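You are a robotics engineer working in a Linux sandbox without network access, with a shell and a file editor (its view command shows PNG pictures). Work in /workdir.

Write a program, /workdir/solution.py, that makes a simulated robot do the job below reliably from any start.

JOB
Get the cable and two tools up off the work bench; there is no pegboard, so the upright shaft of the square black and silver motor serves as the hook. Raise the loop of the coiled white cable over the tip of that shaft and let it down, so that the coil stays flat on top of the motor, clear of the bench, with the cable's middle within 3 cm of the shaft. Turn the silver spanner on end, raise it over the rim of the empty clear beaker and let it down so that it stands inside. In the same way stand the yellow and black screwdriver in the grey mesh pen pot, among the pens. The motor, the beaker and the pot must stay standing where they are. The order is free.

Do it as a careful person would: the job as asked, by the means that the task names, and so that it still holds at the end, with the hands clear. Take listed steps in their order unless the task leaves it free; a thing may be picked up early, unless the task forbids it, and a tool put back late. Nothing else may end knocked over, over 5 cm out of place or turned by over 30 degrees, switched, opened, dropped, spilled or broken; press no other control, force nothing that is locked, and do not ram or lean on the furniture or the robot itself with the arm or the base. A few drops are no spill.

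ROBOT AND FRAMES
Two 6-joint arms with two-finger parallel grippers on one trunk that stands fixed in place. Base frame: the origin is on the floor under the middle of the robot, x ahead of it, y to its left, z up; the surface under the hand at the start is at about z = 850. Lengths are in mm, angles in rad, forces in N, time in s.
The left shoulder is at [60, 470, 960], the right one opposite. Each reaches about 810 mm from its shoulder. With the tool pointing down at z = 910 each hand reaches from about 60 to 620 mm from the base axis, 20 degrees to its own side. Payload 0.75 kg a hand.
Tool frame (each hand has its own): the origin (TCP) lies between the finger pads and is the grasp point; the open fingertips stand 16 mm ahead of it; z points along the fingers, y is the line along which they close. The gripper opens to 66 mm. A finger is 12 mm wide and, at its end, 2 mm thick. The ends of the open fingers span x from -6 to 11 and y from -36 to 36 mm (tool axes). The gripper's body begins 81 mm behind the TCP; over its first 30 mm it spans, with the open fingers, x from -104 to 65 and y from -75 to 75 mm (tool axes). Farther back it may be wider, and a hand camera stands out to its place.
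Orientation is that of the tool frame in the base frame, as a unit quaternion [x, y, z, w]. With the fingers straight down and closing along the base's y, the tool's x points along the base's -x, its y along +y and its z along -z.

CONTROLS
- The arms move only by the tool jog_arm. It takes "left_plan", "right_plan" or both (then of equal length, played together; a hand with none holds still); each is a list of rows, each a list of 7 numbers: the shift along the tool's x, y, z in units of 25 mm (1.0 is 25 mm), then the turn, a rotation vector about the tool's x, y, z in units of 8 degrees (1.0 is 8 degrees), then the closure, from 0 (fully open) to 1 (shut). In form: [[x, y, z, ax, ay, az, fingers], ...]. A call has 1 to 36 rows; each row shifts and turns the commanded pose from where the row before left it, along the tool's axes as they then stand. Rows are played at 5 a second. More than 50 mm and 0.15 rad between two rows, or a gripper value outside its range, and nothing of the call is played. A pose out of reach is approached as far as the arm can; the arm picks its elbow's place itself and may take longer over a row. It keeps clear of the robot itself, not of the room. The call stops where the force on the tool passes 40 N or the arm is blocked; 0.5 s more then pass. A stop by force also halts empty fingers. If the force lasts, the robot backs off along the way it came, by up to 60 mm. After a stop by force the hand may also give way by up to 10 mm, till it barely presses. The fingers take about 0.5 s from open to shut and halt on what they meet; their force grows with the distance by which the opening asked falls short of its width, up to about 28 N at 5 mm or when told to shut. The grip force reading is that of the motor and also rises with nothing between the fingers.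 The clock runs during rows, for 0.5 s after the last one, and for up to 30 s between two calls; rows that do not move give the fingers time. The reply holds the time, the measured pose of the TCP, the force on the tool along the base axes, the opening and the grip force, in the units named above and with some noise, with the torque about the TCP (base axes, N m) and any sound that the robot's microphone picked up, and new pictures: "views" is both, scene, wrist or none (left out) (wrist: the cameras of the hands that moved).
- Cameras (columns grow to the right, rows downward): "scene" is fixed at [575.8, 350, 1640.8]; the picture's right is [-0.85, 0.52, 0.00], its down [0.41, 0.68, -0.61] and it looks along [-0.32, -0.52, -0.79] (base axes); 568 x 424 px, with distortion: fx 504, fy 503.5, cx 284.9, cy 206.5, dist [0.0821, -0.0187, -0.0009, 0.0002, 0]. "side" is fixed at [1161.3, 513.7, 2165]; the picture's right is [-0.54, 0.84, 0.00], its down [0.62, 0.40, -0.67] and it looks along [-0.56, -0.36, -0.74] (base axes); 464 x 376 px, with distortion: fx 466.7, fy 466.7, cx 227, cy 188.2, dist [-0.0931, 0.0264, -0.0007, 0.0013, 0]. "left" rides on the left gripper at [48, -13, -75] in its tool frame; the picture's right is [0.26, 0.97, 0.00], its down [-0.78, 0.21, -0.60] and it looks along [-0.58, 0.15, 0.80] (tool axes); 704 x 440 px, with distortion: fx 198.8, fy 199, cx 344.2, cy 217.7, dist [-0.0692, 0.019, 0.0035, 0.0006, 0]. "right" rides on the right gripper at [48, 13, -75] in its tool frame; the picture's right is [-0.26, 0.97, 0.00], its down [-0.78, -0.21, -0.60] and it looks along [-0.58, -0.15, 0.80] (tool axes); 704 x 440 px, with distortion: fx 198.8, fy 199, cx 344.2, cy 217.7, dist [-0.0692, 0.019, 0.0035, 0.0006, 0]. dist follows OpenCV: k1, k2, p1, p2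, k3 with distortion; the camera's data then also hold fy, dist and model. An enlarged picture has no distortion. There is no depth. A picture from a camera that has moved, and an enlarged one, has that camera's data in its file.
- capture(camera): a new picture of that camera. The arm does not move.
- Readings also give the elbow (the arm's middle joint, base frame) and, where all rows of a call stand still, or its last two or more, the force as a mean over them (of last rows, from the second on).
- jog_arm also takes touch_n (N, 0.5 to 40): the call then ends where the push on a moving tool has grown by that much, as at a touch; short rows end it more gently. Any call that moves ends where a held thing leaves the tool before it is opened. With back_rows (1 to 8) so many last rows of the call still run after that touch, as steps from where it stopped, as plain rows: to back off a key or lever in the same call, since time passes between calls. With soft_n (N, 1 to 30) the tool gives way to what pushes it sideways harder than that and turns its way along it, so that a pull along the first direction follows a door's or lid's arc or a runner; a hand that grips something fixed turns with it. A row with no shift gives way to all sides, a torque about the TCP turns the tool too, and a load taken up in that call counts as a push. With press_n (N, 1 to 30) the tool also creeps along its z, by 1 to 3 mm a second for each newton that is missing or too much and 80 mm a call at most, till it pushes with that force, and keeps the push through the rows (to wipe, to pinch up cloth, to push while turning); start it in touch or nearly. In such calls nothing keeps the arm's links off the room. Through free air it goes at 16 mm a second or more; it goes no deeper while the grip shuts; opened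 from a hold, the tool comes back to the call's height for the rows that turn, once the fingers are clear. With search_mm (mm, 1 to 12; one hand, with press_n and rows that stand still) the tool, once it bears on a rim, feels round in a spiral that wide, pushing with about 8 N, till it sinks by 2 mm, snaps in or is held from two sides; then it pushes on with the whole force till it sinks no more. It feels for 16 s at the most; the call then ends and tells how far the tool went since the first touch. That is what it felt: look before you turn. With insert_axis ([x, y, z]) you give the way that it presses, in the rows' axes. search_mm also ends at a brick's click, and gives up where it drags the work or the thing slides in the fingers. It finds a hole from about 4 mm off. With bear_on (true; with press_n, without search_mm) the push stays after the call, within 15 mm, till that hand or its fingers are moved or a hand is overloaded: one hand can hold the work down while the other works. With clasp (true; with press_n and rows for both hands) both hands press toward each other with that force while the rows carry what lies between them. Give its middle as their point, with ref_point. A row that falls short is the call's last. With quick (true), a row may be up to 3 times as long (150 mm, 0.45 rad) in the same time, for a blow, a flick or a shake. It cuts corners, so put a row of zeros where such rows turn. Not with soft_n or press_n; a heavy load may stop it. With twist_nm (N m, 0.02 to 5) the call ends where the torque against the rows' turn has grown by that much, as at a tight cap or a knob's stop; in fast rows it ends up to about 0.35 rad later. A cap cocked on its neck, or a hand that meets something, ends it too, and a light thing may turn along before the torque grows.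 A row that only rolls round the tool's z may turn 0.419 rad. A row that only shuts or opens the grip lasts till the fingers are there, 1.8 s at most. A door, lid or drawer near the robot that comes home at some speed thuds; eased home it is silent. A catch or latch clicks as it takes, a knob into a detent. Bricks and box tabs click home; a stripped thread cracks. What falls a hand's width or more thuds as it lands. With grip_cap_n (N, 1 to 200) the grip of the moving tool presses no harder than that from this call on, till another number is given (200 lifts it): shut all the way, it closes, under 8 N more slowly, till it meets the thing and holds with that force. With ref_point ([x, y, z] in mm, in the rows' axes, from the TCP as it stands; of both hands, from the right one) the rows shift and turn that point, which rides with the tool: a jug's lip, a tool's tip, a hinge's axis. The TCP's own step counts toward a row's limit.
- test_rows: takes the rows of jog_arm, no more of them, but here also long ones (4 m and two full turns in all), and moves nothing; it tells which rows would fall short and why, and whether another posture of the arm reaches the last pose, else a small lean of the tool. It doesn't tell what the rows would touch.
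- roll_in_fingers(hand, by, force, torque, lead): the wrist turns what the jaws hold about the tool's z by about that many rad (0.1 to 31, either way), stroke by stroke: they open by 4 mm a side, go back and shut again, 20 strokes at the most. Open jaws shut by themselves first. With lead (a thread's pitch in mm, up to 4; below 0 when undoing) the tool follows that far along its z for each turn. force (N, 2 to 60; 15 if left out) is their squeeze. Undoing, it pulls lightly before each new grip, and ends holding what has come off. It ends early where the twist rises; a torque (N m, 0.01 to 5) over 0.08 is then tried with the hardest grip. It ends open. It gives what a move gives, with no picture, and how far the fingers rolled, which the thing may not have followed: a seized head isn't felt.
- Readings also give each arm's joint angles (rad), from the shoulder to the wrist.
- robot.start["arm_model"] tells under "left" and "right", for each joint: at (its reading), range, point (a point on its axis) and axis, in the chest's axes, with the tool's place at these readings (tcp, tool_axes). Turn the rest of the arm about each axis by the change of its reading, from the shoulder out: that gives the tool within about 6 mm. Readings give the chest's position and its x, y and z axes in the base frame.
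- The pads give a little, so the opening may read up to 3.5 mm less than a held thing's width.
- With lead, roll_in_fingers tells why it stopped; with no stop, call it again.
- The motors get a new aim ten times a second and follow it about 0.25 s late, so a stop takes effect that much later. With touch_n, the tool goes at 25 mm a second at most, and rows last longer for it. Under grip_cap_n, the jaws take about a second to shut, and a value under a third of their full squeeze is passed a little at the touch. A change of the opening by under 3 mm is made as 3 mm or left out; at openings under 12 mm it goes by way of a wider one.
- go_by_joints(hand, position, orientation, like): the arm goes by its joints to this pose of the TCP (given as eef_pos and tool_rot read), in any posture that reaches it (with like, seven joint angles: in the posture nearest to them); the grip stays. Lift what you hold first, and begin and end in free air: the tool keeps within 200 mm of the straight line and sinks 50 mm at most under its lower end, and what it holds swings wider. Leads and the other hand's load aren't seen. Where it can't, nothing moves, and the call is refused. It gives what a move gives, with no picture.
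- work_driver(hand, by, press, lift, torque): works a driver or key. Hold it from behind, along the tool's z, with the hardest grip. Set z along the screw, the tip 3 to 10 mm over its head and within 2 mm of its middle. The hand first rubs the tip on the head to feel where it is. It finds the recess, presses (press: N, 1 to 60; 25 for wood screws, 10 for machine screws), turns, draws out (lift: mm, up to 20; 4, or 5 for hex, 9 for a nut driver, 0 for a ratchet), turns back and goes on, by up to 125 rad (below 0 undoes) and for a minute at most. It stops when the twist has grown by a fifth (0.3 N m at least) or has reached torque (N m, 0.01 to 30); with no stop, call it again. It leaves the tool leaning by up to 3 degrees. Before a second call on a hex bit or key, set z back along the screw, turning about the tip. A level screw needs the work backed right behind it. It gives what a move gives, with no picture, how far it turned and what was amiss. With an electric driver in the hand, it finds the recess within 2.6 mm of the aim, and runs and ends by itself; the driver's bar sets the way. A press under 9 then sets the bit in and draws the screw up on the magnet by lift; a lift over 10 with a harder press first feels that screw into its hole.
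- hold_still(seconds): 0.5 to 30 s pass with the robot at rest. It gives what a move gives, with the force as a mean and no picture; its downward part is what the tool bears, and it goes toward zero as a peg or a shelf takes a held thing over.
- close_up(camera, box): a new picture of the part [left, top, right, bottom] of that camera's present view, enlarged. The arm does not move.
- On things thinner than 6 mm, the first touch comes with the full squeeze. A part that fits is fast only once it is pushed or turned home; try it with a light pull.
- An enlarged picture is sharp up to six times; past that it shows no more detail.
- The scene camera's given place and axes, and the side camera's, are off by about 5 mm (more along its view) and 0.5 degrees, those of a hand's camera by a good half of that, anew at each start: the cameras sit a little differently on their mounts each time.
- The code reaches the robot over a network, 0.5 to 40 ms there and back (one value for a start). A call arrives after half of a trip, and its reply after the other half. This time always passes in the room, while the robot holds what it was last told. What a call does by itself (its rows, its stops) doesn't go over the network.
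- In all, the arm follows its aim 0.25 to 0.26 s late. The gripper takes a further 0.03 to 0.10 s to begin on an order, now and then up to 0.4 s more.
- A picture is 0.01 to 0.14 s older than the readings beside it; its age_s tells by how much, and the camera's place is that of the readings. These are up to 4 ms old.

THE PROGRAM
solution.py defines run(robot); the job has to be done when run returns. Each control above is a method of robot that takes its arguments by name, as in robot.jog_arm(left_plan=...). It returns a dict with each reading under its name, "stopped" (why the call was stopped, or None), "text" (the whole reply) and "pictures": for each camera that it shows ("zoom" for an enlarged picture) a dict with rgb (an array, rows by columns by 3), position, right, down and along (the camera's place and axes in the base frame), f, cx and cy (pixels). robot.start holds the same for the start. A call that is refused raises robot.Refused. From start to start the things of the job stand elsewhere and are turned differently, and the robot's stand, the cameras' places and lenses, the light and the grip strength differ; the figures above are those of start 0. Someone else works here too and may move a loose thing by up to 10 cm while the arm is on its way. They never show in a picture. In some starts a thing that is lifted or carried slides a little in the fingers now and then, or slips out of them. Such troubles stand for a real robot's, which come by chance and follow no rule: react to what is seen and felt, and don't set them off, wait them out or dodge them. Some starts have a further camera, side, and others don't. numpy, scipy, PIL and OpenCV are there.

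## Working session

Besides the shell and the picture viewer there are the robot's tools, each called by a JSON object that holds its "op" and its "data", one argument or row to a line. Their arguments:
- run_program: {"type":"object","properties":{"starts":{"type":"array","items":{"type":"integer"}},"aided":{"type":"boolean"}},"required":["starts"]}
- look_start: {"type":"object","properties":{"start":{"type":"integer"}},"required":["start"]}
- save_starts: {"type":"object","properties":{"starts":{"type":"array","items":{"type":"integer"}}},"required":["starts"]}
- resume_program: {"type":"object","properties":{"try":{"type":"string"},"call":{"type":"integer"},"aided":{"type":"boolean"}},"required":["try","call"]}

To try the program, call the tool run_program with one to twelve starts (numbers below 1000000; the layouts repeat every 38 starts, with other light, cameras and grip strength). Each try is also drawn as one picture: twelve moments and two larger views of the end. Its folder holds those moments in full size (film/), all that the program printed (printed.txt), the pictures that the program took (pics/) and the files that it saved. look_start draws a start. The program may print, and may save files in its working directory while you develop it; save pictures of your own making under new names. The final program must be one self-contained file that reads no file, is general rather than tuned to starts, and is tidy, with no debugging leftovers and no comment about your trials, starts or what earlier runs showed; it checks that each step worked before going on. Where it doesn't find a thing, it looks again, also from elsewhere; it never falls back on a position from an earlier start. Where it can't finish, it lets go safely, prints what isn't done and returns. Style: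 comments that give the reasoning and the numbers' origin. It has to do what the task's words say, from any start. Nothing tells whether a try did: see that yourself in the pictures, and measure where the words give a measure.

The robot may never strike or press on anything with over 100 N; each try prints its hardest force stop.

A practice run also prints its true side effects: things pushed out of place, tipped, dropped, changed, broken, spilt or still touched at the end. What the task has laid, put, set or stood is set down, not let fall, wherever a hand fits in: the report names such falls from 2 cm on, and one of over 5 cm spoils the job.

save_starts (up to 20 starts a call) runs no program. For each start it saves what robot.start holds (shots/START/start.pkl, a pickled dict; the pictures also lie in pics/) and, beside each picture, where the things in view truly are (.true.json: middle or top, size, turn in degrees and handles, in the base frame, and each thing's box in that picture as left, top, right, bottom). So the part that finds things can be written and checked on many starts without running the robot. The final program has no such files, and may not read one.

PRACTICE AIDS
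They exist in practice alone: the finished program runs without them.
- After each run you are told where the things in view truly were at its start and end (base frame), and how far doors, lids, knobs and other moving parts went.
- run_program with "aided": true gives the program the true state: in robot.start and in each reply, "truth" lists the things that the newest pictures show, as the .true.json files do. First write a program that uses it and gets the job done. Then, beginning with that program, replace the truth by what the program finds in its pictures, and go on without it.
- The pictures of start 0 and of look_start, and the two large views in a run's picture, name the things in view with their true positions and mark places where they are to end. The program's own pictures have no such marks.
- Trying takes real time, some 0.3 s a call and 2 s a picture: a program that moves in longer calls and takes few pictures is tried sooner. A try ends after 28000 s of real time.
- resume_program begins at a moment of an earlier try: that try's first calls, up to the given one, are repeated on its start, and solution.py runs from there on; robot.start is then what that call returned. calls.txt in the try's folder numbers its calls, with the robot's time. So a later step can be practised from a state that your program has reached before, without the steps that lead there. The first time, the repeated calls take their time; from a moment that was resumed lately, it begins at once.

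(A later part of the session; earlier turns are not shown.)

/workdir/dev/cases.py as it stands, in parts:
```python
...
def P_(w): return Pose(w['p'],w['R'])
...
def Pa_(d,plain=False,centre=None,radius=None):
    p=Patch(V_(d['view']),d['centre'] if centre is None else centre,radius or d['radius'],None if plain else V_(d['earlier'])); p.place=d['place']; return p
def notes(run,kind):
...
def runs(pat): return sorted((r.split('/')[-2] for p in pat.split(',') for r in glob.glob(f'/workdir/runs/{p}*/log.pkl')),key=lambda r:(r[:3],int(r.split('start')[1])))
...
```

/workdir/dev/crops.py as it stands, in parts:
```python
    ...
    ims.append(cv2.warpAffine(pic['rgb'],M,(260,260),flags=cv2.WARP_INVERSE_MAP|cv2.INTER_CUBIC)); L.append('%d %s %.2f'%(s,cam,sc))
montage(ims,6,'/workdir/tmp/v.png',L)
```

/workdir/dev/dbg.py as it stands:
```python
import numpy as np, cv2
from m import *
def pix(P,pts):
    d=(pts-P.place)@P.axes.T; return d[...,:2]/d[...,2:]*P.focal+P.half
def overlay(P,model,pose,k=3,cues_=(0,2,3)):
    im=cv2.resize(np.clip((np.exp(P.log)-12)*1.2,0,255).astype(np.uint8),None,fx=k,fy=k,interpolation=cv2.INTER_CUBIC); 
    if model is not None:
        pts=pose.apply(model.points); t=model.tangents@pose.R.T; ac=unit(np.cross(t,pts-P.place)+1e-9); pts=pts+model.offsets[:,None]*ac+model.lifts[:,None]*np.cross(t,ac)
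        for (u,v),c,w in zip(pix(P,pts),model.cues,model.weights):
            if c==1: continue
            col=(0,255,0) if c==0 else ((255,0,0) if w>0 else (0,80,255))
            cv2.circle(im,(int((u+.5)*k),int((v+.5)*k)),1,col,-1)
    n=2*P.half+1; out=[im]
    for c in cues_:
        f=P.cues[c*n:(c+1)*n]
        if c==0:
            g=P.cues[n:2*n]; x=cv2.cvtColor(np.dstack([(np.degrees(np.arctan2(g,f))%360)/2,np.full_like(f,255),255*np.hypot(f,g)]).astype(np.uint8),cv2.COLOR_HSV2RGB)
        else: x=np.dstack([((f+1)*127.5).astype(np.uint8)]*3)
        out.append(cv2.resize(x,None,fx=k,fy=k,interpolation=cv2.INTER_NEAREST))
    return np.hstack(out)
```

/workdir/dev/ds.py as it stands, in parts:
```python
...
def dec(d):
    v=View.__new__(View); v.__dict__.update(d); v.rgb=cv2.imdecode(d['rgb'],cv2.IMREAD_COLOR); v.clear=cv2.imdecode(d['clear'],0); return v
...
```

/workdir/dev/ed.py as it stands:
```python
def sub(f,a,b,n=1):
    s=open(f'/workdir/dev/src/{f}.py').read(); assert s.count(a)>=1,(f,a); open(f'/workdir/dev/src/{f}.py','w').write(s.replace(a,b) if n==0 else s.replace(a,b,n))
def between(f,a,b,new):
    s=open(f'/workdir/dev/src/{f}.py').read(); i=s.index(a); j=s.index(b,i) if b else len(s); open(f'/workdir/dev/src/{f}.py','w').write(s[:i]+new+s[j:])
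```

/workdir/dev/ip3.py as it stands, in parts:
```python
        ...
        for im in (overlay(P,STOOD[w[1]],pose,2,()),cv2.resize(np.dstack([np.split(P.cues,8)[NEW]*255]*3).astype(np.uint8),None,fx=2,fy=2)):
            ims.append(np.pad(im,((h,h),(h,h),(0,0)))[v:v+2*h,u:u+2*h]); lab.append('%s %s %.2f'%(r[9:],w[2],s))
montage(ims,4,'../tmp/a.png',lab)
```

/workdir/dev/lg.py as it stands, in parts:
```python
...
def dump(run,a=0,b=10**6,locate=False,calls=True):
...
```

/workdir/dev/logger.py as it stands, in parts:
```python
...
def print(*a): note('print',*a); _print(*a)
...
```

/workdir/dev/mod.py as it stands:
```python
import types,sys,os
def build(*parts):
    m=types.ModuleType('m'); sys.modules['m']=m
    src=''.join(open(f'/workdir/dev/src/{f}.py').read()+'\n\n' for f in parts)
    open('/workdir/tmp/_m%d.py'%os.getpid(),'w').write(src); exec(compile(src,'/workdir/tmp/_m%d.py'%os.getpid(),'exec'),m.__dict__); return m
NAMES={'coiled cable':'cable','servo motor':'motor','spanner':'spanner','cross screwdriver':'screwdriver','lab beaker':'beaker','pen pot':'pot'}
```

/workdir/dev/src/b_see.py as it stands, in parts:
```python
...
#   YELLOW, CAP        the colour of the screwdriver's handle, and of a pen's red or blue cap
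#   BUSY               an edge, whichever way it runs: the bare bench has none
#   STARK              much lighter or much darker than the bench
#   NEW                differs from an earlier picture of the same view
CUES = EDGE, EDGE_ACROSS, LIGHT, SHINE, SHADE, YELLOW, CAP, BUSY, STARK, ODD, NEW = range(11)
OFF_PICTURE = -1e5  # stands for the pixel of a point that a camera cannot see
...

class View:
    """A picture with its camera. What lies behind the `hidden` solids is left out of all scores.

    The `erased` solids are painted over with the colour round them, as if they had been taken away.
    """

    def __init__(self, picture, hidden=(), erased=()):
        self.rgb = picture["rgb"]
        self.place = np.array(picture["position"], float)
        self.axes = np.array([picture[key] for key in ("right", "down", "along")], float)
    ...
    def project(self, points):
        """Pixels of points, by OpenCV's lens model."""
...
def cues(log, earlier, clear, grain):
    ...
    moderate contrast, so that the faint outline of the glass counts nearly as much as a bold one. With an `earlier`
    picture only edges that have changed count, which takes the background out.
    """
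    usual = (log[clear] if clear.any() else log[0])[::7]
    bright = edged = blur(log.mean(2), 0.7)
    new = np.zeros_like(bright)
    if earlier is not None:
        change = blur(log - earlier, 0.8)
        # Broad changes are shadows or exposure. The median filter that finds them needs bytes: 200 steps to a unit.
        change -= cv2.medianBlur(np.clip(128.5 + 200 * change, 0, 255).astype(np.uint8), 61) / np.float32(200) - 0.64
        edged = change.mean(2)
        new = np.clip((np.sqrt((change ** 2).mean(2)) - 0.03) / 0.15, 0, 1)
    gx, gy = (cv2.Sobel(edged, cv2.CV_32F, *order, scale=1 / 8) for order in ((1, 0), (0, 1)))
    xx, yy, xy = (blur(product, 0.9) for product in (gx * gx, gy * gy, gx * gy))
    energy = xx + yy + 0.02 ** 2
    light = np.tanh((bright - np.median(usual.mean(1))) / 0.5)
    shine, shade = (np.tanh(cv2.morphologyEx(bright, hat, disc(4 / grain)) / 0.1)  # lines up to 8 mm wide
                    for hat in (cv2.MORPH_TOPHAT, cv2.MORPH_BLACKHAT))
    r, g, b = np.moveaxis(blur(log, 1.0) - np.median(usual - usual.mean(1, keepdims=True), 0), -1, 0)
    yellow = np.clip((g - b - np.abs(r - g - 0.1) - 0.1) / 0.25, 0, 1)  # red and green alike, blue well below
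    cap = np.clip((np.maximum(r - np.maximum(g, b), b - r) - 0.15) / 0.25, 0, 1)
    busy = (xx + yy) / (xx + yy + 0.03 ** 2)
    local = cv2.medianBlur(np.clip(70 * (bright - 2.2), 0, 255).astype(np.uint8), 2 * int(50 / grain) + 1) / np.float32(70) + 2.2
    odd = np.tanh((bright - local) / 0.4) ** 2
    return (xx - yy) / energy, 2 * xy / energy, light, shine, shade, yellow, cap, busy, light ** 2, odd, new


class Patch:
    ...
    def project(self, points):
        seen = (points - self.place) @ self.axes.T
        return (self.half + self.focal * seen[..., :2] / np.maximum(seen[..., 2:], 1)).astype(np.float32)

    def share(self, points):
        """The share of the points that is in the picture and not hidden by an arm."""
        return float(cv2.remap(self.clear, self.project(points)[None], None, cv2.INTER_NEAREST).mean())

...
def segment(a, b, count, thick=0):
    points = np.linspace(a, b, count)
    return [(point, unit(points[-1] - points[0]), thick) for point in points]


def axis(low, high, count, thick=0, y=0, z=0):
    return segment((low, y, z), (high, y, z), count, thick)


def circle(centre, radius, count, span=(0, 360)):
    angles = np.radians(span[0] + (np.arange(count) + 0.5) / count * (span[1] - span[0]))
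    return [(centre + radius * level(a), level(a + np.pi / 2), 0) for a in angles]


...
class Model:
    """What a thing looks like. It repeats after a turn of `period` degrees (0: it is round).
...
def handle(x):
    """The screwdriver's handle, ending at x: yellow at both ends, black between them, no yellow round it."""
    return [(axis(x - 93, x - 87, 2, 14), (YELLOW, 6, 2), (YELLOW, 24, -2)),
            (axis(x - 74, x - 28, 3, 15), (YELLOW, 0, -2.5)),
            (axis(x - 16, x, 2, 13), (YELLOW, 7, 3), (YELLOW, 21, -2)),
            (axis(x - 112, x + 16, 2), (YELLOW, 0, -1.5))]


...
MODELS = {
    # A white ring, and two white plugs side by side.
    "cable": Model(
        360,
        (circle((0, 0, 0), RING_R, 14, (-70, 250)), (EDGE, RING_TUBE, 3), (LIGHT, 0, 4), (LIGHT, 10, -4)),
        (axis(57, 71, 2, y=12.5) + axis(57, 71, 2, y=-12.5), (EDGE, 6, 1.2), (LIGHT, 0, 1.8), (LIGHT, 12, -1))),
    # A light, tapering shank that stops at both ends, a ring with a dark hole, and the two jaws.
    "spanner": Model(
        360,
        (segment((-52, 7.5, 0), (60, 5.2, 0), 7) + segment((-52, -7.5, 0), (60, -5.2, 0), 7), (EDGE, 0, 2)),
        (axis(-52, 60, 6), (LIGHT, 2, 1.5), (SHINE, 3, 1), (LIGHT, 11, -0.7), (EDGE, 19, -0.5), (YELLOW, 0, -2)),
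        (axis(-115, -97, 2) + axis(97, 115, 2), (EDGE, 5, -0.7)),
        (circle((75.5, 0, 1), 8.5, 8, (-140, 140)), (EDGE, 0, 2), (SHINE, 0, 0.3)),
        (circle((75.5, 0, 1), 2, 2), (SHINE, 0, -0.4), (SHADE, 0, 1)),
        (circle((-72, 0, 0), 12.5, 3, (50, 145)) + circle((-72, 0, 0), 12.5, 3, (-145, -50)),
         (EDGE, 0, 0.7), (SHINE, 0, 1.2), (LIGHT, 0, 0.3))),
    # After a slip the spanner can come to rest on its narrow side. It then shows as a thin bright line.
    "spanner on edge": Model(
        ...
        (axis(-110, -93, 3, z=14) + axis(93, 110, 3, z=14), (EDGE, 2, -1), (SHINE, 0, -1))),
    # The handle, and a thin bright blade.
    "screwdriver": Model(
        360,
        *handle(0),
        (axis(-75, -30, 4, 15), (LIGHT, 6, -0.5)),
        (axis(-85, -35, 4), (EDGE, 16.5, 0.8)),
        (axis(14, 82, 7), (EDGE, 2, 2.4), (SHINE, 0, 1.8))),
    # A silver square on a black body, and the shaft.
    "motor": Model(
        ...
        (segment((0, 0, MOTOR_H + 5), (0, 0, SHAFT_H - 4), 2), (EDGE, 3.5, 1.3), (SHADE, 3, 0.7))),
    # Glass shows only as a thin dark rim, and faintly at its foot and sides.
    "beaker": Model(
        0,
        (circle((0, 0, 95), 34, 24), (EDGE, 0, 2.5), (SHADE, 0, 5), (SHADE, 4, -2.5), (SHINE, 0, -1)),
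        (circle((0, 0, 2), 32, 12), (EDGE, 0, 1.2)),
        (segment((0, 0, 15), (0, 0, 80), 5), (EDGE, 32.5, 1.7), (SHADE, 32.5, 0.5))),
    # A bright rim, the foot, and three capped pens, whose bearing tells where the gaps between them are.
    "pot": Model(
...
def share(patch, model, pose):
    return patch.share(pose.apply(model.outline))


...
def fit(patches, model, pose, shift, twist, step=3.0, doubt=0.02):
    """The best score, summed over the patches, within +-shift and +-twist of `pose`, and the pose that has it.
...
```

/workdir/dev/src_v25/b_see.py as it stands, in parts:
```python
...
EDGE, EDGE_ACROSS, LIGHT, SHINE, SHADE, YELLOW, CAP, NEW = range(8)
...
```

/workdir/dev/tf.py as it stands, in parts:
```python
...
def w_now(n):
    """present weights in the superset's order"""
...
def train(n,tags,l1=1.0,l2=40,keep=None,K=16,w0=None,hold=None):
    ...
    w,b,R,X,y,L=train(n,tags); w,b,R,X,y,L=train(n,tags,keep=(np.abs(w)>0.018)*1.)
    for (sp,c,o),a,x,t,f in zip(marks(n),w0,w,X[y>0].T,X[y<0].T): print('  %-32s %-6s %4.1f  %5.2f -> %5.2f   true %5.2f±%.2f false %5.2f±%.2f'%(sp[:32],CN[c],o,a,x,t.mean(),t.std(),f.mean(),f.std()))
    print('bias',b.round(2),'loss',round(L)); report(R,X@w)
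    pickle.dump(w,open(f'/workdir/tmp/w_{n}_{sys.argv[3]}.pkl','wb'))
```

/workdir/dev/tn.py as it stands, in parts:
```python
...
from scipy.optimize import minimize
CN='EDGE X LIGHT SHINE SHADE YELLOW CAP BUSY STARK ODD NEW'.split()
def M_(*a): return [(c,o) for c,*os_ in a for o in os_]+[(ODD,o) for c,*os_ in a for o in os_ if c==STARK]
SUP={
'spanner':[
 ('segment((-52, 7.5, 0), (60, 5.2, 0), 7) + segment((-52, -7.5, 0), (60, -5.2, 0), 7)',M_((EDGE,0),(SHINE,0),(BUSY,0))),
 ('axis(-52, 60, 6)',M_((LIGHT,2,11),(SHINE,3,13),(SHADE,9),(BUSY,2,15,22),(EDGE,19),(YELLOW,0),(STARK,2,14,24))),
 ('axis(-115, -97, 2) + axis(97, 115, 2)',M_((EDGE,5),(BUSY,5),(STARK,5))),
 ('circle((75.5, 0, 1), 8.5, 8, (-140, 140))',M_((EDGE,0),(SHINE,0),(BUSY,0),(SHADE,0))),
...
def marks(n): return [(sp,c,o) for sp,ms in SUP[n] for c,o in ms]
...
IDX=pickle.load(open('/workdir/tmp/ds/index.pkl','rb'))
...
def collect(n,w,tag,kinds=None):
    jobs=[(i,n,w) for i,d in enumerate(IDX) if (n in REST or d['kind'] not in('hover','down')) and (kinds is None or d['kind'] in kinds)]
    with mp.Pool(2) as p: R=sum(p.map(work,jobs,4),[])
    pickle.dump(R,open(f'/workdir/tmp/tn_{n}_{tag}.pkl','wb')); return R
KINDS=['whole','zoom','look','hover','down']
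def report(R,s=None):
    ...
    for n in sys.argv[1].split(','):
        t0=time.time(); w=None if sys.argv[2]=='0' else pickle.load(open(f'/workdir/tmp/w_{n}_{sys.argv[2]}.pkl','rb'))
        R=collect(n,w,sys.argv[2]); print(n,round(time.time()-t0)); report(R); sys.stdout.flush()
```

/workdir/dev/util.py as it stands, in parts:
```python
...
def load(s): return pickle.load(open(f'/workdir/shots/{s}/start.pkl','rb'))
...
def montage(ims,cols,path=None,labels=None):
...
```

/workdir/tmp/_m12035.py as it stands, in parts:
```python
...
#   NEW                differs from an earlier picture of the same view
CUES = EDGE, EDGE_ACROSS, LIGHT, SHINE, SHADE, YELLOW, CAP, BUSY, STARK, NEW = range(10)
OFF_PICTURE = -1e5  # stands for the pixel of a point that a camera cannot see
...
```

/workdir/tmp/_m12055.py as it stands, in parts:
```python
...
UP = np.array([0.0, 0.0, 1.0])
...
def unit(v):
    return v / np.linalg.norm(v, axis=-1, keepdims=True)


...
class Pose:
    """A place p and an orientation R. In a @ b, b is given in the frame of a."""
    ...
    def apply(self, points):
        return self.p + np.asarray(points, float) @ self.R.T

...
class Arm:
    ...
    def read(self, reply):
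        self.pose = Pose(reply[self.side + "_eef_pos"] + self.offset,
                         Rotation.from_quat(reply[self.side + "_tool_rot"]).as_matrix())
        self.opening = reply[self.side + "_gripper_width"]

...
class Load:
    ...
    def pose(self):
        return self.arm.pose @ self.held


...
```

```bash
cd /workdir/dev; cat ../tmp/tn1.txt; cat > tf2.py <<'E'
from tf import *
for n in SUP:
    for label,drop in (('all',()),('no ODD',(ODD,)),('no STARK',(STARK,)),('neither',(ODD,STARK)),('old cues',(ODD,STARK,BUSY))):
        keep=np.array([c not in drop for _,c,o in marks(n)])*1.
        w,b,R,X,y,L=train(n,sys.argv[1].split(','),keep=keep); print(n,label,round(L),b.round(2))
E
python tf2.py 0,1
cat > worst.py <<'E'
from tn import *
n,tag,kind,y=sys.argv[1:5]; y=int(y); R=pickle.load(open(f'/workdir/tmp/tn_{n}_{tag}.pkl','rb'))
R=sorted([r for r in R if r['y']==y and IDX[r['i']]['kind'] in kind.split(',') and not r.get('flip')],key=lambda r:r['s']/r['v'] if y else -r['s'])[:18]; ims=[];L=[]
for r in R:
    d=pickle.load(open(f"/workdir/tmp/ds/{r['i']}.pkl",'rb')); v=dec(d['view']); pose=Pose(r['p'],r['R'])
    p=r['p']; c=v.project(p+(40*UP if n in('beaker','pot','motor') else 0)); h=125*v.focal[0]/np.linalg.norm(p-v.place)*(0.75 if n in('beaker','pot','motor','cable') else 1)
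    M=np.array([[h/130,0,c[0]-h],[0,h/130,c[1]-h]]); im=cv2.warpAffine(v.rgb,M,(260,260),flags=cv2.WARP_INVERSE_MAP|cv2.INTER_CUBIC)
    for q in ((v.project(pose.apply(MODELS[n].outline[::2]))-c+h)*130/h):
        if abs(q).max()<1000: cv2.circle(im,tuple(q.round().astype(int).tolist()),0,(255,0,255),-1)
    ims.append(im); L.append('%s %s %.2f'%(d['id'].replace('start',''),d['cam'],r['s']))
montage(ims,6,'/workdir/tmp/v.png',L)
E
python worst.py spanner 1 whole,zoom,look 0
```

```text
/workdir/dev/tn.py:79: RuntimeWarning: divide by zero encountered in divide
  print('  %-5s n%3d true'%(kind,t.sum()),np.percentile((s/v)[t],[0,2,5,10,50,90]).round(2),'false',np.percentile(fb,[50,90,98,100]).round(2),'beaten',lose,'flipped',flips,'err',E[:,:2].mean(0).round(1),E[:,:2].std(0).round(1))
/workdir/dev/tn.py:79: RuntimeWarning: invalid value encountered in divide
  print('  %-5s n%3d true'%(kind,t.sum()),np.percentile((s/v)[t],[0,2,5,10,50,90]).round(2),'false',np.percentile(fb,[50,90,98,100]).round(2),'beaten',lose,'flipped',flips,'err',E[:,:2].mean(0).round(1),E[:,:2].std(0).round(1))
beaker 63
  whole n245 true [0.08 0.14 0.2  0.24 0.46 0.57] false [0.09 0.14 0.19 0.6 ] beaten 2 flipped 0 err [-0.8 -0.2] [6.9 6. ]
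  zoom  n 76 true [0.23 0.28 0.35 0.37 0.5  0.58] false [0.08 0.15 0.2  0.26] beaten 0 flipped 0 err [-0.9  0.2] [6.3 5.5]
  look  n 28 true [-0.05  0.03  0.12  0.17  0.32  0.44] false [0.07 0.11 0.14 0.17] beaten 1 flipped 0 err [-2.2  3. ] [9.2 8.9]
screwdriver 458
  whole n253 true [0.55 0.69 0.75 0.79 0.97 1.02] false [0.57 0.65 0.73 0.84] beaten 1 flipped 0 err [-3.9  0.5] [7.3 6.7]
  zoom  n 27 true [0.74 0.74 0.75 0.83 0.95 1.  ] false [0.43 0.55 0.67 0.78] beaten 0 flipped 0 err [-2.  -1.9] [6.6 6.7]
  look  n112 true [0.55 0.77 0.86 0.94 1.   1.02] false [0.46 0.55 0.62 0.7 ] beaten 2 flipped 0 err [-4.5 -1.5] [10.1  8.6]
  hover n 10 true [0.6  0.61 0.63 0.65 0.91 1.1 ] false [0.47 0.56 0.63 0.65] beaten 1 flipped 0 err [-5.5  0.3] [7.9 5.1]
  down  n  5 true [0.71 0.72 0.73 0.75 0.8  0.82] false [0.48 0.62 0.63 0.64] beaten 0 flipped 0 err [-4.8 -2.7] [4.7 4.3]
spanner 669
  whole n247 true [0.12 0.36 0.45 0.51 0.7  0.83] false [0.31 0.38 0.42 0.49] beaten 5 flipped 8 err [ 0.4 -0.7] [8.1 7. ]
  zoom  n 15 true [0.4  0.41 0.42 0.51 0.71 0.78] false [0.29 0.34 0.37 0.41] beaten 0 flipped 1 err [-3.5  0.8] [11.2  5.8]
  look  n 66 true [0.44 0.55 0.61 0.66 0.79 0.85] false [0.29 0.34 0.37 0.43] beaten 0 flipped 0 err [3.9 0.7] [9.8 8. ]
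  hover n 64 true [0.55 0.58 0.59 0.6  0.7  0.78] false [0.31 0.37 0.38 0.38] beaten 0 flipped 3 err [2.3 0.6] [6.2 4.6]
  down  n 59 true [0.4  0.41 0.46 0.49 0.62 0.77] false [0.29 0.34 0.36 0.38] beaten 1 flipped 2 err [1.5 1. ] [5.2 4.4]
spanner all 283 [0.47 0.48 0.53 0.45 0.38]
spanner no ODD 292 [0.47 0.48 0.52 0.45 0.39]
spanner no STARK 284 [0.48 0.48 0.54 0.45 0.38]
spanner neither 300 [0.49 0.48 0.54 0.46 0.41]
spanner old cues 381 [0.57 0.48 0.58 0.47 0.4 ]
screwdriver all 222 [0.69 0.48 0.71 0.64 0.59]
screwdriver no ODD 222 [0.7  0.48 0.72 0.64 0.58]
screwdriver no STARK 234 [0.7  0.48 0.72 0.65 0.58]
screwdriver neither 245 [0.72 0.48 0.72 0.67 0.62]
screwdriver old cues 250 [0.69 0.48 0.71 0.64 0.61]
beaker all 371 [0.33 0.48 0.32 0.48 0.48]
beaker no ODD 403 [0.32 0.48 0.31 0.48 0.48]
beaker no STARK 372 [0.33 0.48 0.32 0.48 0.48]
beaker neither 431 [0.33 0.48 0.31 0.48 0.48]
beaker old cues 462 [0.4  0.48 0.36 0.48 0.48]
```

View /workdir/tmp/v.png

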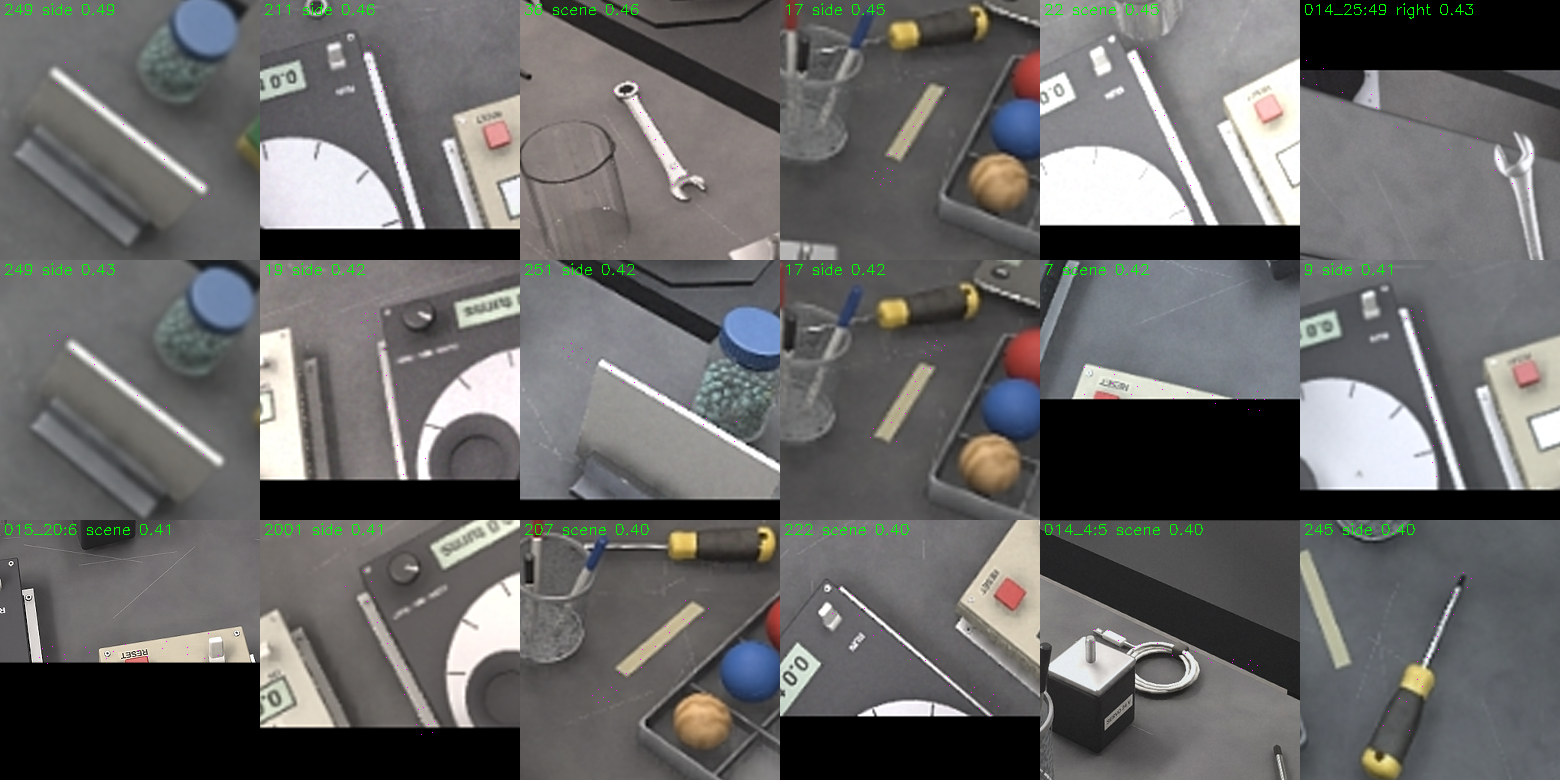

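```bash
cd /workdir/dev; cat > tf3.py <<'E'
from tf import *
n=sys.argv[1]; tags=sys.argv[2].split(','); w0=w_now(n); cut=float(sys.argv[4]) if sys.argv[4:] else 0.04
keep=np.array([c!=STARK for _,c,o in marks(n)])*1.
w,b,R,X,y,L=train(n,tags,keep=keep,l1=2); print(round(L))
for c_ in (0.015,cut/1.5,cut): keep=(np.abs(w)>c_)*1.; w,b,R,X,y,L=train(n,tags,keep=keep)
for (sp,c,o),a,x,t,f in zip(marks(n),w0,w,X[y>0].T,X[y<0].T):
    if a or x: print('  %-32s %-6s %4.1f  %5.2f -> %5.2f   true %5.2f±%.2f false %5.2f±%.2f'%(sp[:32],CN[c],o,a,x,t.mean(),t.std(),f.mean(),f.std()))
print('bias',b.round(2),'loss',round(L)); report(R,X@w)
pickle.dump(w,open(f'/workdir/tmp/w_{n}_{sys.argv[3]}.pkl','wb'))
E
for n in spanner screwdriver beaker; do python tf3.py $n 0,1 2 2>/dev/null; done; python worst.py screwdriver 1 whole,zoom,look 0; cp ../tmp/v.png ../tmp/v1.png;  python worst.py beaker 1 whole,zoom,look 0
```

```text
309
  segment((-52, 7.5, 0), (60, 5.2, EDGE    0.0   0.20 ->  0.26   true  0.84±0.14 false  0.37±0.28
  segment((-52, 7.5, 0), (60, 5.2, BUSY    0.0   0.00 ->  0.08   true  0.86±0.11 false  0.54±0.27
  axis(-52, 60, 6)                 LIGHT   2.0   0.15 ->  0.14   true  0.60±0.24 false  0.27±0.26
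  axis(-52, 60, 6)                 LIGHT  11.0  -0.07 -> -0.00   true  0.07±0.17 false  0.04±0.22
  axis(-52, 60, 6)                 SHINE   3.0   0.10 ->  0.00   true  0.54±0.16 false  0.26±0.18
  axis(-52, 60, 6)                 SHINE  13.0   0.00 -> -0.15   true  0.04±0.03 false  0.09±0.09
  axis(-52, 60, 6)                 BUSY   22.0   0.00 -> -0.26   true  0.13±0.10 false  0.26±0.19
  axis(-52, 60, 6)                 EDGE   19.0  -0.05 -> -0.00   true  0.11±0.12 false  0.05±0.15
  axis(-52, 60, 6)                 YELLOW  0.0  -0.20 -> -0.22   true  0.00±0.00 false  0.01±0.04
  axis(-52, 60, 6)                 ODD    14.0   0.00 -> -0.30   true  0.04±0.05 false  0.13±0.12
  axis(-115, -97, 2) + axis(97, 11 EDGE    5.0  -0.07 -> -0.13   true -0.06±0.13 false -0.04±0.17
  axis(-115, -97, 2) + axis(97, 11 BUSY    5.0   0.00 -> -0.11   true  0.18±0.15 false  0.28±0.21
  circle((75.5, 0, 1), 8.5, 8, (-1 EDGE    0.0   0.20 ->  0.18   true  0.62±0.30 false  0.27±0.25
  circle((75.5, 0, 1), 8.5, 8, (-1 SHINE   0.0   0.03 ->  0.00   true  0.60±0.36 false  0.22±0.25
  circle((75.5, 0, 1), 2, 2)       SHINE   0.0  -0.04 -> -0.00   true  0.04±0.08 false  0.06±0.12
  circle((75.5, 0, 1), 2, 2)       SHADE   0.0   0.10 ->  0.07   true  0.72±0.35 false  0.50±0.41
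  circle((75.5, 0, 1), 2, 2)       LIGHT   0.0   0.00 -> -0.08   true -0.54±0.35 false -0.37±0.52
  circle((-72, 0, 0), 12.5, 3, (50 EDGE    0.0   0.07 ->  0.00   true  0.38±0.21 false  0.13±0.29
  circle((-72, 0, 0), 12.5, 3, (50 SHINE   0.0   0.12 ->  0.19   true  0.65±0.28 false  0.37±0.26
  circle((-72, 0, 0), 12.5, 3, (50 LIGHT   0.0   0.03 ->  0.00   true  0.41±0.28 false  0.22±0.32
  circle((-72, 0, 0), 12.5, 3, (50 BUSY    0.0   0.00 ->  0.09   true  0.82±0.28 false  0.65±0.29
  axis(-84, -77, 2)                SHINE   0.0   0.00 -> -0.04   true  0.07±0.12 false  0.10±0.18
  circle((-72, 0, 0), 24, 6, (55,  BUSY    0.0   0.00 -> -0.06   true  0.24±0.20 false  0.39±0.23
  circle((-72, 0, 0), 24, 6, (55,  ODD     0.0   0.00 -> -0.09   true  0.08±0.16 false  0.15±0.14
bias [0.5  0.48 0.56 0.47 0.4 ] loss 284
  whole n492 true [0.27 0.4  0.51 0.58 0.74 0.85] false [0.34 0.4  0.44 0.56] beaten 7 flipped 10 err [-0.  -0.8] [7.9 7. ]
  zoom  n 30 true [0.45 0.45 0.48 0.52 0.76 0.79] false [0.3  0.36 0.39 0.42] beaten 0 flipped 2 err [-3.7  0.7] [11.2  5.8]
  look  n131 true [0.5  0.57 0.69 0.71 0.81 0.86] false [0.29 0.35 0.39 0.44] beaten 0 flipped 0 err [3.7 0.5] [9.7 8. ]
  hover n126 true [0.45 0.55 0.56 0.6  0.75 0.86] false [0.27 0.33 0.38 0.4 ] beaten 0 flipped 0 err [2.2 0.5] [6.1 4.7]
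  down  n100 true [0.33 0.4  0.43 0.46 0.66 0.86] false [0.25 0.32 0.35 0.37] beaten 3 flipped 4 err [1.1 0.8] [5.5 4.6]
253
  axis(-93, -87, 2, 14)            YELLOW  6.0   0.20 ->  0.23   true  0.96±0.15 false  0.28±0.44
  axis(-93, -87, 2, 14)            YELLOW 24.0  -0.20 -> -0.04   true  0.00±0.02 false  0.00±0.03
  axis(-74, -28, 3, 15)            YELLOW  0.0  -0.25 -> -0.12   true  0.02±0.07 false  0.02±0.09
  axis(-16, 0, 2, 13)              YELLOW  7.0   0.30 ->  0.32   true  0.95±0.14 false  0.13±0.30
  axis(-16, 0, 2, 13)              YELLOW 21.0  -0.20 -> -0.26   true  0.00±0.00 false  0.01±0.03
  axis(-112, 16, 2)                YELLOW  0.0  -0.15 -> -0.00   true  0.06±0.14 false  0.05±0.15
  axis(-75, -30, 4, 15)            LIGHT   6.0  -0.05 -> -0.09   true -0.41±0.15 false -0.29±0.34
  axis(-85, -35, 4)                EDGE   16.5   0.08 ->  0.00   true  0.61±0.17 false  0.20±0.30
  axis(14, 82, 7)                  EDGE    2.0   0.24 ->  0.17   true  0.84±0.16 false  0.69±0.30
  axis(14, 82, 7)                  SHINE   0.0   0.18 ->  0.11   true  0.86±0.23 false  0.59±0.36
  axis(14, 82, 7)                  SHADE   0.0   0.00 -> -0.12   true  0.03±0.05 false  0.08±0.12
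  axis(14, 82, 7)                  BUSY    1.0   0.00 ->  0.17   true  0.93±0.08 false  0.82±0.21
  axis(14, 82, 7)                  YELLOW 10.0   0.00 -> -0.10   true  0.00±0.01 false  0.01±0.06
  axis(14, 82, 7)                  ODD    12.0   0.00 -> -0.24   true  0.08±0.06 false  0.17±0.16
bias [0.7  0.48 0.72 0.64 0.64] loss 233
  whole n503 true [0.5  0.63 0.72 0.77 0.96 1.01] false [0.57 0.65 0.71 0.83] beaten 3 flipped 0 err [-3.9  0.5] [7.  6.6]
  zoom  n 54 true [0.67 0.67 0.69 0.77 0.94 0.99] false [0.42 0.54 0.67 0.81] beaten 0 flipped 0 err [-2.2 -1.9] [6.7 6.7]
  look  n224 true [0.56 0.76 0.85 0.95 1.   1.02] false [0.45 0.54 0.63 0.73] beaten 5 flipped 0 err [-5.  -1.4] [10.3  8.7]
  hover n 26 true [0.62 0.65 0.68 0.75 0.92 1.14] false [0.47 0.52 0.61 0.65] beaten 0 flipped 0 err [-5.4  0.3] [7.9 5.4]
  down  n 10 true [0.76 0.76 0.76 0.76 0.77 0.87] false [0.47 0.62 0.64 0.64] beaten 0 flipped 0 err [-4.9 -2.2] [4.1 4.1]
399
  circle((0, 0, 95), 34, 24)       EDGE    0.0   0.23 ->  0.14   true  0.64±0.15 false  0.22±0.20
  circle((0, 0, 95), 34, 24)       SHADE   0.0   0.46 ->  0.48   true  0.70±0.14 false  0.26±0.17
  circle((0, 0, 95), 34, 24)       SHADE   4.0  -0.23 -> -0.31   true  0.16±0.06 false  0.13±0.10
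  circle((0, 0, 95), 34, 24)       SHINE   0.0  -0.09 -> -0.13   true  0.07±0.06 false  0.09±0.09
  circle((0, 0, 95), 34, 24)       BUSY    0.0   0.00 ->  0.08   true  0.79±0.12 false  0.44±0.27
  circle((0, 0, 95), 34, 24)       CAP     0.0   0.00 -> -0.26   true  0.00±0.00 false  0.02±0.08
  circle((0, 0, 95), 34, 24)       ODD     9.0   0.00 -> -0.30   true  0.06±0.06 false  0.14±0.14
  circle((0, 0, 2), 32, 12)        EDGE    0.0   0.11 ->  0.05   true  0.32±0.17 false  0.10±0.16
  segment((0, 0, 15), (0, 0, 80),  EDGE   32.5   0.16 ->  0.25   true  0.62±0.17 false  0.26±0.22
  segment((0, 0, 15), (0, 0, 80),  SHADE  32.5   0.05 ->  0.00   true  0.59±0.23 false  0.20±0.16
  segment((0, 0, 15), (0, 0, 80),  BUSY   42.0   0.00 -> -0.11   true  0.16±0.11 false  0.28±0.21
  segment((0, 0, 15), (0, 0, 80),  LIGHT  12.0   0.00 -> -0.05   true  0.04±0.22 false  0.01±0.24
  segment((0, 0, 15), (0, 0, 80),  ODD    12.0   0.00 -> -0.14   true  0.08±0.11 false  0.13±0.20
  circle((0, 0, 2), 44, 12)        ODD     0.0   0.00 -> -0.25   true  0.06±0.07 false  0.11±0.10
bias [0.34 0.48 0.33 0.48 0.48] loss 371
  whole n488 true [0.19 0.24 0.28 0.34 0.57 0.69] false [0.19 0.26 0.31 0.7 ] beaten 2 flipped 0 err [-0.8 -0.1] [6.9 5.7]
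  zoom  n152 true [0.33 0.38 0.45 0.49 0.64 0.7 ] false [0.17 0.24 0.3  0.35] beaten 0 flipped 0 err [-0.9  0.2] [6.3 5.4]
  look  n 57 true [0.12 0.18 0.27 0.29 0.42 0.52] false [0.13 0.18 0.22 0.24] beaten 2 flipped 0 err [-1.8  3. ] [8.8 9.7]
```

View /workdir/tmp/v1.png

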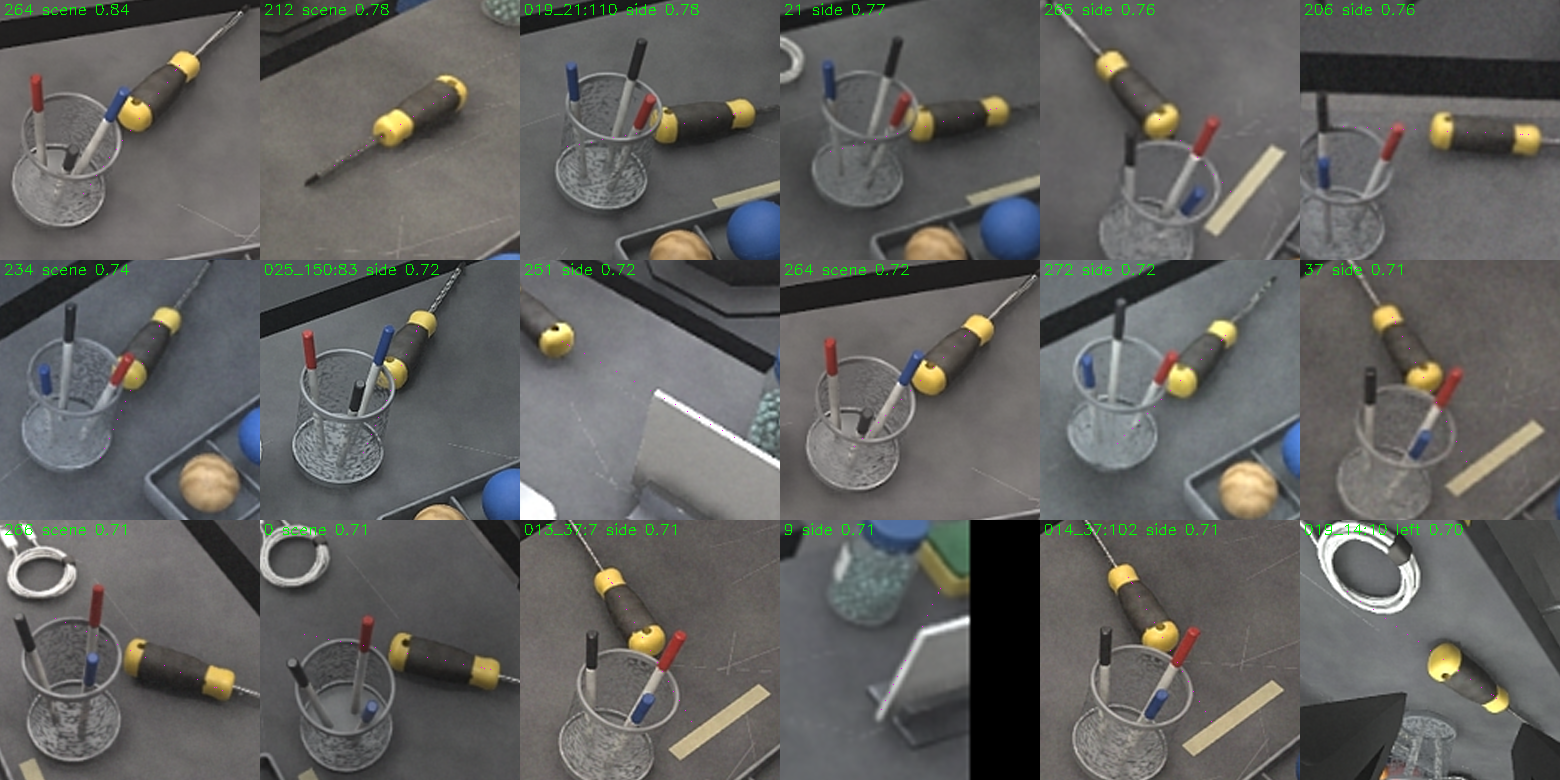

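View /workdir/tmp/v.png

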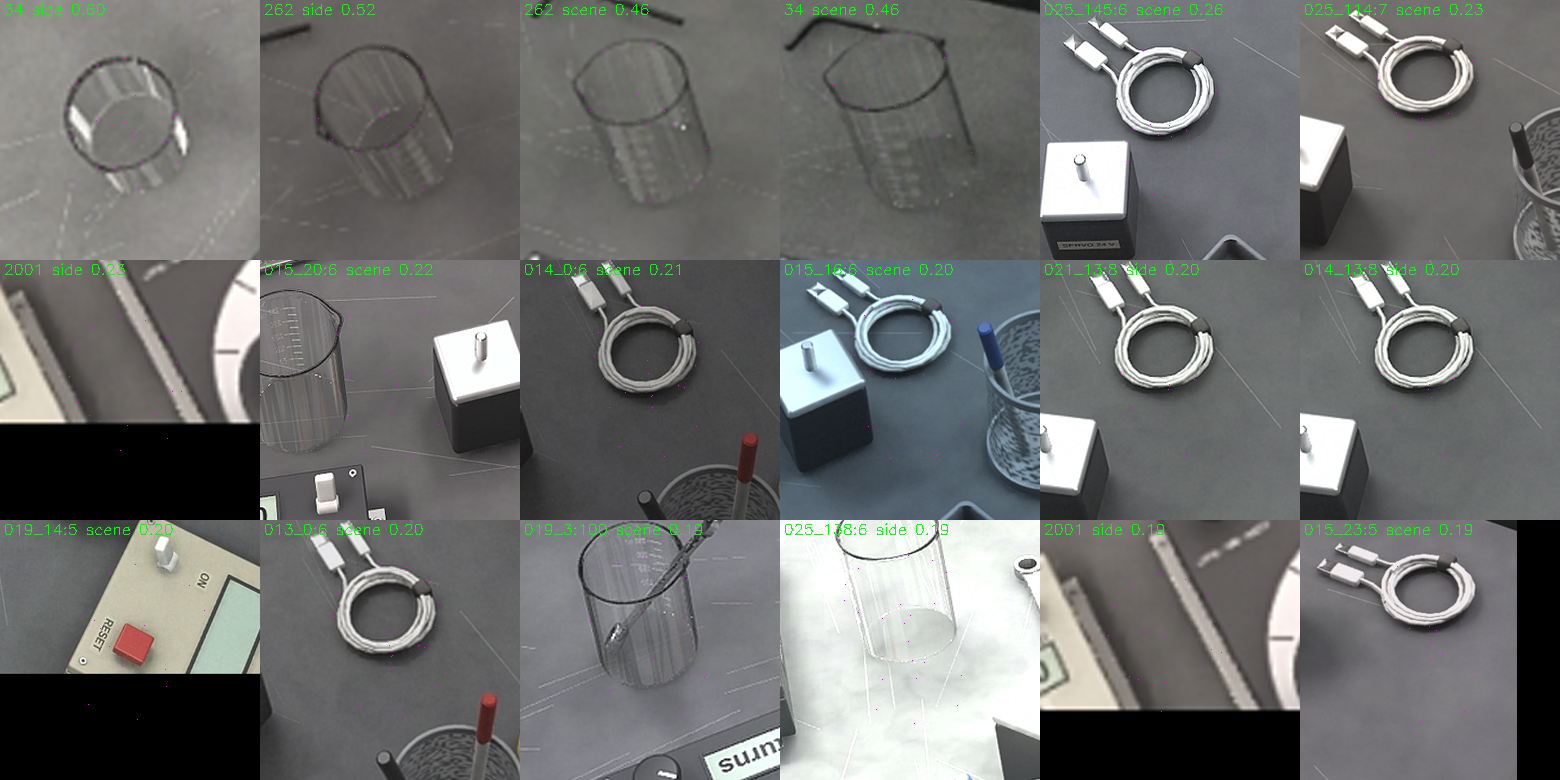

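```bash
cd /workdir/dev; python - <<'E'
from ed import *
sub('b_see','CUES = EDGE, EDGE_ACROSS, LIGHT, SHINE, SHADE, YELLOW, CAP, BUSY, STARK, ODD, NEW = range(11)','CUES = EDGE, EDGE_ACROSS, LIGHT, SHINE, SHADE, YELLOW, CAP, BUSY, STARK, NEW = range(10)')
sub('b_see','''#   BUSY               an edge, whichever way it runs: the bare bench has none
#   STARK              much lighter or much darker than the bench
''','''#   BUSY, STARK        an edge that runs any way, and a spot much lighter or darker than the 10 cm round it. The bare
#                      bench has neither, so they tell a thing that lies on it from a likeness among the instruments.
''')
sub('b_see','''    busy = (xx + yy) / (xx + yy + 0.03 ** 2)
    local = cv2.medianBlur(np.clip(70 * (bright - 2.2), 0, 255).astype(np.uint8), 2 * int(50 / grain) + 1) / np.float32(70) + 2.2
    odd = np.tanh((bright - local) / 0.4) ** 2
    return (xx - yy) / energy, 2 * xy / energy, light, shine, shade, yellow, cap, busy, light ** 2, odd, new''','''    busy = (xx + yy) / (xx + yy + 0.03 ** 2)
    stark = np.tanh((bright - broad(bright, 2 * int(50 / grain) + 1, 2.4, 5.6)) / 0.4) ** 2
    return (xx - yy) / energy, 2 * xy / energy, light, shine, shade, yellow, cap, busy, stark, new''')
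sub('b_see','''        # Broad changes are shadows or exposure. The median filter that finds them needs bytes: 200 steps to a unit.
        change -= cv2.medianBlur(np.clip(128.5 + 200 * change, 0, 255).astype(np.uint8), 61) / np.float32(200) - 0.64
''','''        change -= broad(change, 61, -0.64, 0.64)  # broad changes are shadows or exposure
''')
sub('b_see','''class View:
''','''def broad(image, window, low, high):
    """The median over a wide window. OpenCV takes only bytes for that, so values count from `low` to `high`."""
    step = np.float32((high - low) / 255)
    return low + step * cv2.medianBlur(np.clip((image - low) / step + 0.5, 0, 255).astype(np.uint8), window)


class View:
''')
sub('b_see','''    # A light, tapering shank that stops at both ends, a ring with a dark hole, and the two jaws.
    "spanner": Model(
        360,
        (segment((-52, 7.5, 0), (60, 5.2, 0), 7) + segment((-52, -7.5, 0), (60, -5.2, 0), 7), (EDGE, 0, 2)),
        (axis(-52, 60, 6), (LIGHT, 2, 1.5), (SHINE, 3, 1), (LIGHT, 11, -0.7), (EDGE, 19, -0.5), (YELLOW, 0, -2)),
        (axis(-115, -97, 2) + axis(97, 115, 2), (EDGE, 5, -0.7)),
        (circle((75.5, 0, 1), 8.5, 8, (-140, 140)), (EDGE, 0, 2), (SHINE, 0, 0.3)),
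        (circle((75.5, 0, 1), 2, 2), (SHINE, 0, -0.4), (SHADE, 0, 1)),
        (circle((-72, 0, 0), 12.5, 3, (50, 145)) + circle((-72, 0, 0), 12.5, 3, (-145, -50)),
         (EDGE, 0, 0.7), (SHINE, 0, 1.2), (LIGHT, 0, 0.3))),
''','''    # A tapering shank, a ring with a dark hole and the two jaws, with bare bench all round. Steel mirrors the room and
    # may come out dark, so its outline counts for more than its lightness.
    "spanner": Model(
        360,
        (segment((-52, 7.5, 0), (60, 5.2, 0), 7) + segment((-52, -7.5, 0), (60, -5.2, 0), 7),
         (EDGE, 0, 2.6), (BUSY, 0, 0.8)),
        (axis(-52, 60, 6), (LIGHT, 2, 1.4), (YELLOW, 0, -2), (SHINE, 13, -1.5), (STARK, 14, -3), (BUSY, 22, -2.6)),
        (axis(-115, -97, 2) + axis(97, 115, 2), (EDGE, 5, -1.3), (BUSY, 5, -1.1)),
        (circle((75.5, 0, 1), 8.5, 8, (-140, 140)), (EDGE, 0, 1.8)),
        (circle((75.5, 0, 1), 2, 2), (SHADE, 0, 0.7), (LIGHT, 0, -0.8)),
        (circle((-72, 0, 0), 12.5, 3, (50, 145)) + circle((-72, 0, 0), 12.5, 3, (-145, -50)),
         (SHINE, 0, 1.9), (BUSY, 0, 0.9)),
        (circle((-72, 0, 0), 24, 6, (55, 305)), (BUSY, 0, -0.6), (STARK, 0, -0.9))),
''')
sub('b_see','''    # The handle, and a thin bright blade.
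    "screwdriver": Model(
        360,
        *handle(0),
        (axis(-75, -30, 4, 15), (LIGHT, 6, -0.5)),
        (axis(-85, -35, 4), (EDGE, 16.5, 0.8)),
        (axis(14, 82, 7), (EDGE, 2, 2.4), (SHINE, 0, 1.8))),
''','''    # The handle, and a thin blade with bare bench to either side.
    "screwdriver": Model(
        360,
        *handle(0),
        (axis(-75, -30, 4, 15), (LIGHT, 6, -0.8)),
        (axis(-85, -35, 4), (EDGE, 16.5, 0.4)),
        (axis(14, 82, 7), (EDGE, 2, 1.6), (BUSY, 1, 1.5), (SHINE, 0, 0.8), (STARK, 12, -2.5))),
''')
sub('b_see','''    # Glass shows only as a thin dark rim, and faintly at its foot and sides.
    "beaker": Model(
        0,
        (circle((0, 0, 95), 34, 24), (EDGE, 0, 2.5), (SHADE, 0, 5), (SHADE, 4, -2.5), (SHINE, 0, -1)),
        (circle((0, 0, 2), 32, 12), (EDGE, 0, 1.2)),
        (segment((0, 0, 15), (0, 0, 80), 5), (EDGE, 32.5, 1.7), (SHADE, 32.5, 0.5))),
''','''    # Glass shows only as a thin dark rim, and faintly at its foot and sides. The bench shows through it and round it.
    "beaker": Model(
        0,
        (circle((0, 0, 95), 34, 24),
         (EDGE, 0, 1.5), (BUSY, 0, 0.7), (SHADE, 0, 4.8), (SHADE, 4, -3), (SHINE, 0, -1.3), (STARK, 9, -3), (CAP, 0, -2)),
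        (circle((0, 0, 2), 32, 12), (EDGE, 0, 0.7)),
        (circle((0, 0, 2), 44, 12), (STARK, 0, -2.5)),
        (segment((0, 0, 15), (0, 0, 80), 5), (EDGE, 32.5, 2.5), (BUSY, 42, -1.1), (STARK, 12, -1.4))),
''')
s=open('tn.py').read()
s=s.replace("BUSY STARK ODD NEW","BUSY STARK NEW").replace("+[(ODD,o) for c,*os_ in a for o in os_ if c==STARK]","").replace("w=None if sys.argv[2]=='0'","w=None if sys.argv[2][0] in '0m'")
open('tn.py','w').write(s)
E
cat > sb.py <<'E'
from cases import *
import multiprocessing as mp
OLD=Model(0,(circle((0, 0, 95), 34, 24), (EDGE, 0, 2.5), (SHADE, 0, 5), (SHADE, 4, -2.5), (SHINE, 0, -1)),(circle((0, 0, 2), 32, 12), (EDGE, 0, 1.2)),(segment((0, 0, 15), (0, 0, 80), 5), (EDGE, 32.5, 1.7), (SHADE, 32.5, 0.5)))
def one(run):
    out=[]
    for c in notes(run,'sight'):
        w=c['w']
        if w[1]!='spanner': continue
        for d in w[8]:
            P=Pa_(d,plain=True); r=[]
            for M in(OLD,MODELS['beaker']):
                s,p=fit([P],M,P_(w[7]),(8,8,0),(0,0,0)); r+=[s,share(P,M,p),*(p.p-w[7]['p'])[:2]]
            out.append((run,c['n'],w[9],*r))
    return out
if __name__=='__main__':
    with mp.Pool(2) as p: R=sum(p.map(one,runs('015,016,017,019,020,021,025'),1),[])
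    A=np.array([r[2:] for r in R],float); np.set_printoptions(precision=2)
    for rest in(0,1):
        a=A[A[:,0]==rest]
        for k in(1,5): print(rest,len(a),np.percentile(a[:,k]/np.maximum(a[:,k+1],.4),[0,2,5,10,50,90]),a[:,k+2:k+4].mean(0),a[:,k+2:k+4].std(0))
E
python sb.py; (python tn.py beaker,screwdriver,spanner m1) > ../tmp/tn2.txt 2>&1 &
```

```text
0 104 [0.53 0.56 0.58 0.59 0.71 0.77] [-0.19 -0.02] [1.35 1.73]
0 104 [0.38 0.49 0.52 0.55 0.67 0.74] [-0.27  0.01] [1.34 1.74]
1 69 [0.52 0.53 0.55 0.57 0.66 0.76] [0.42 0.79] [1.38 1.27]
1 69 [0.32 0.4  0.45 0.48 0.63 0.73] [0.43 0.84] [1.42 1.23]
```

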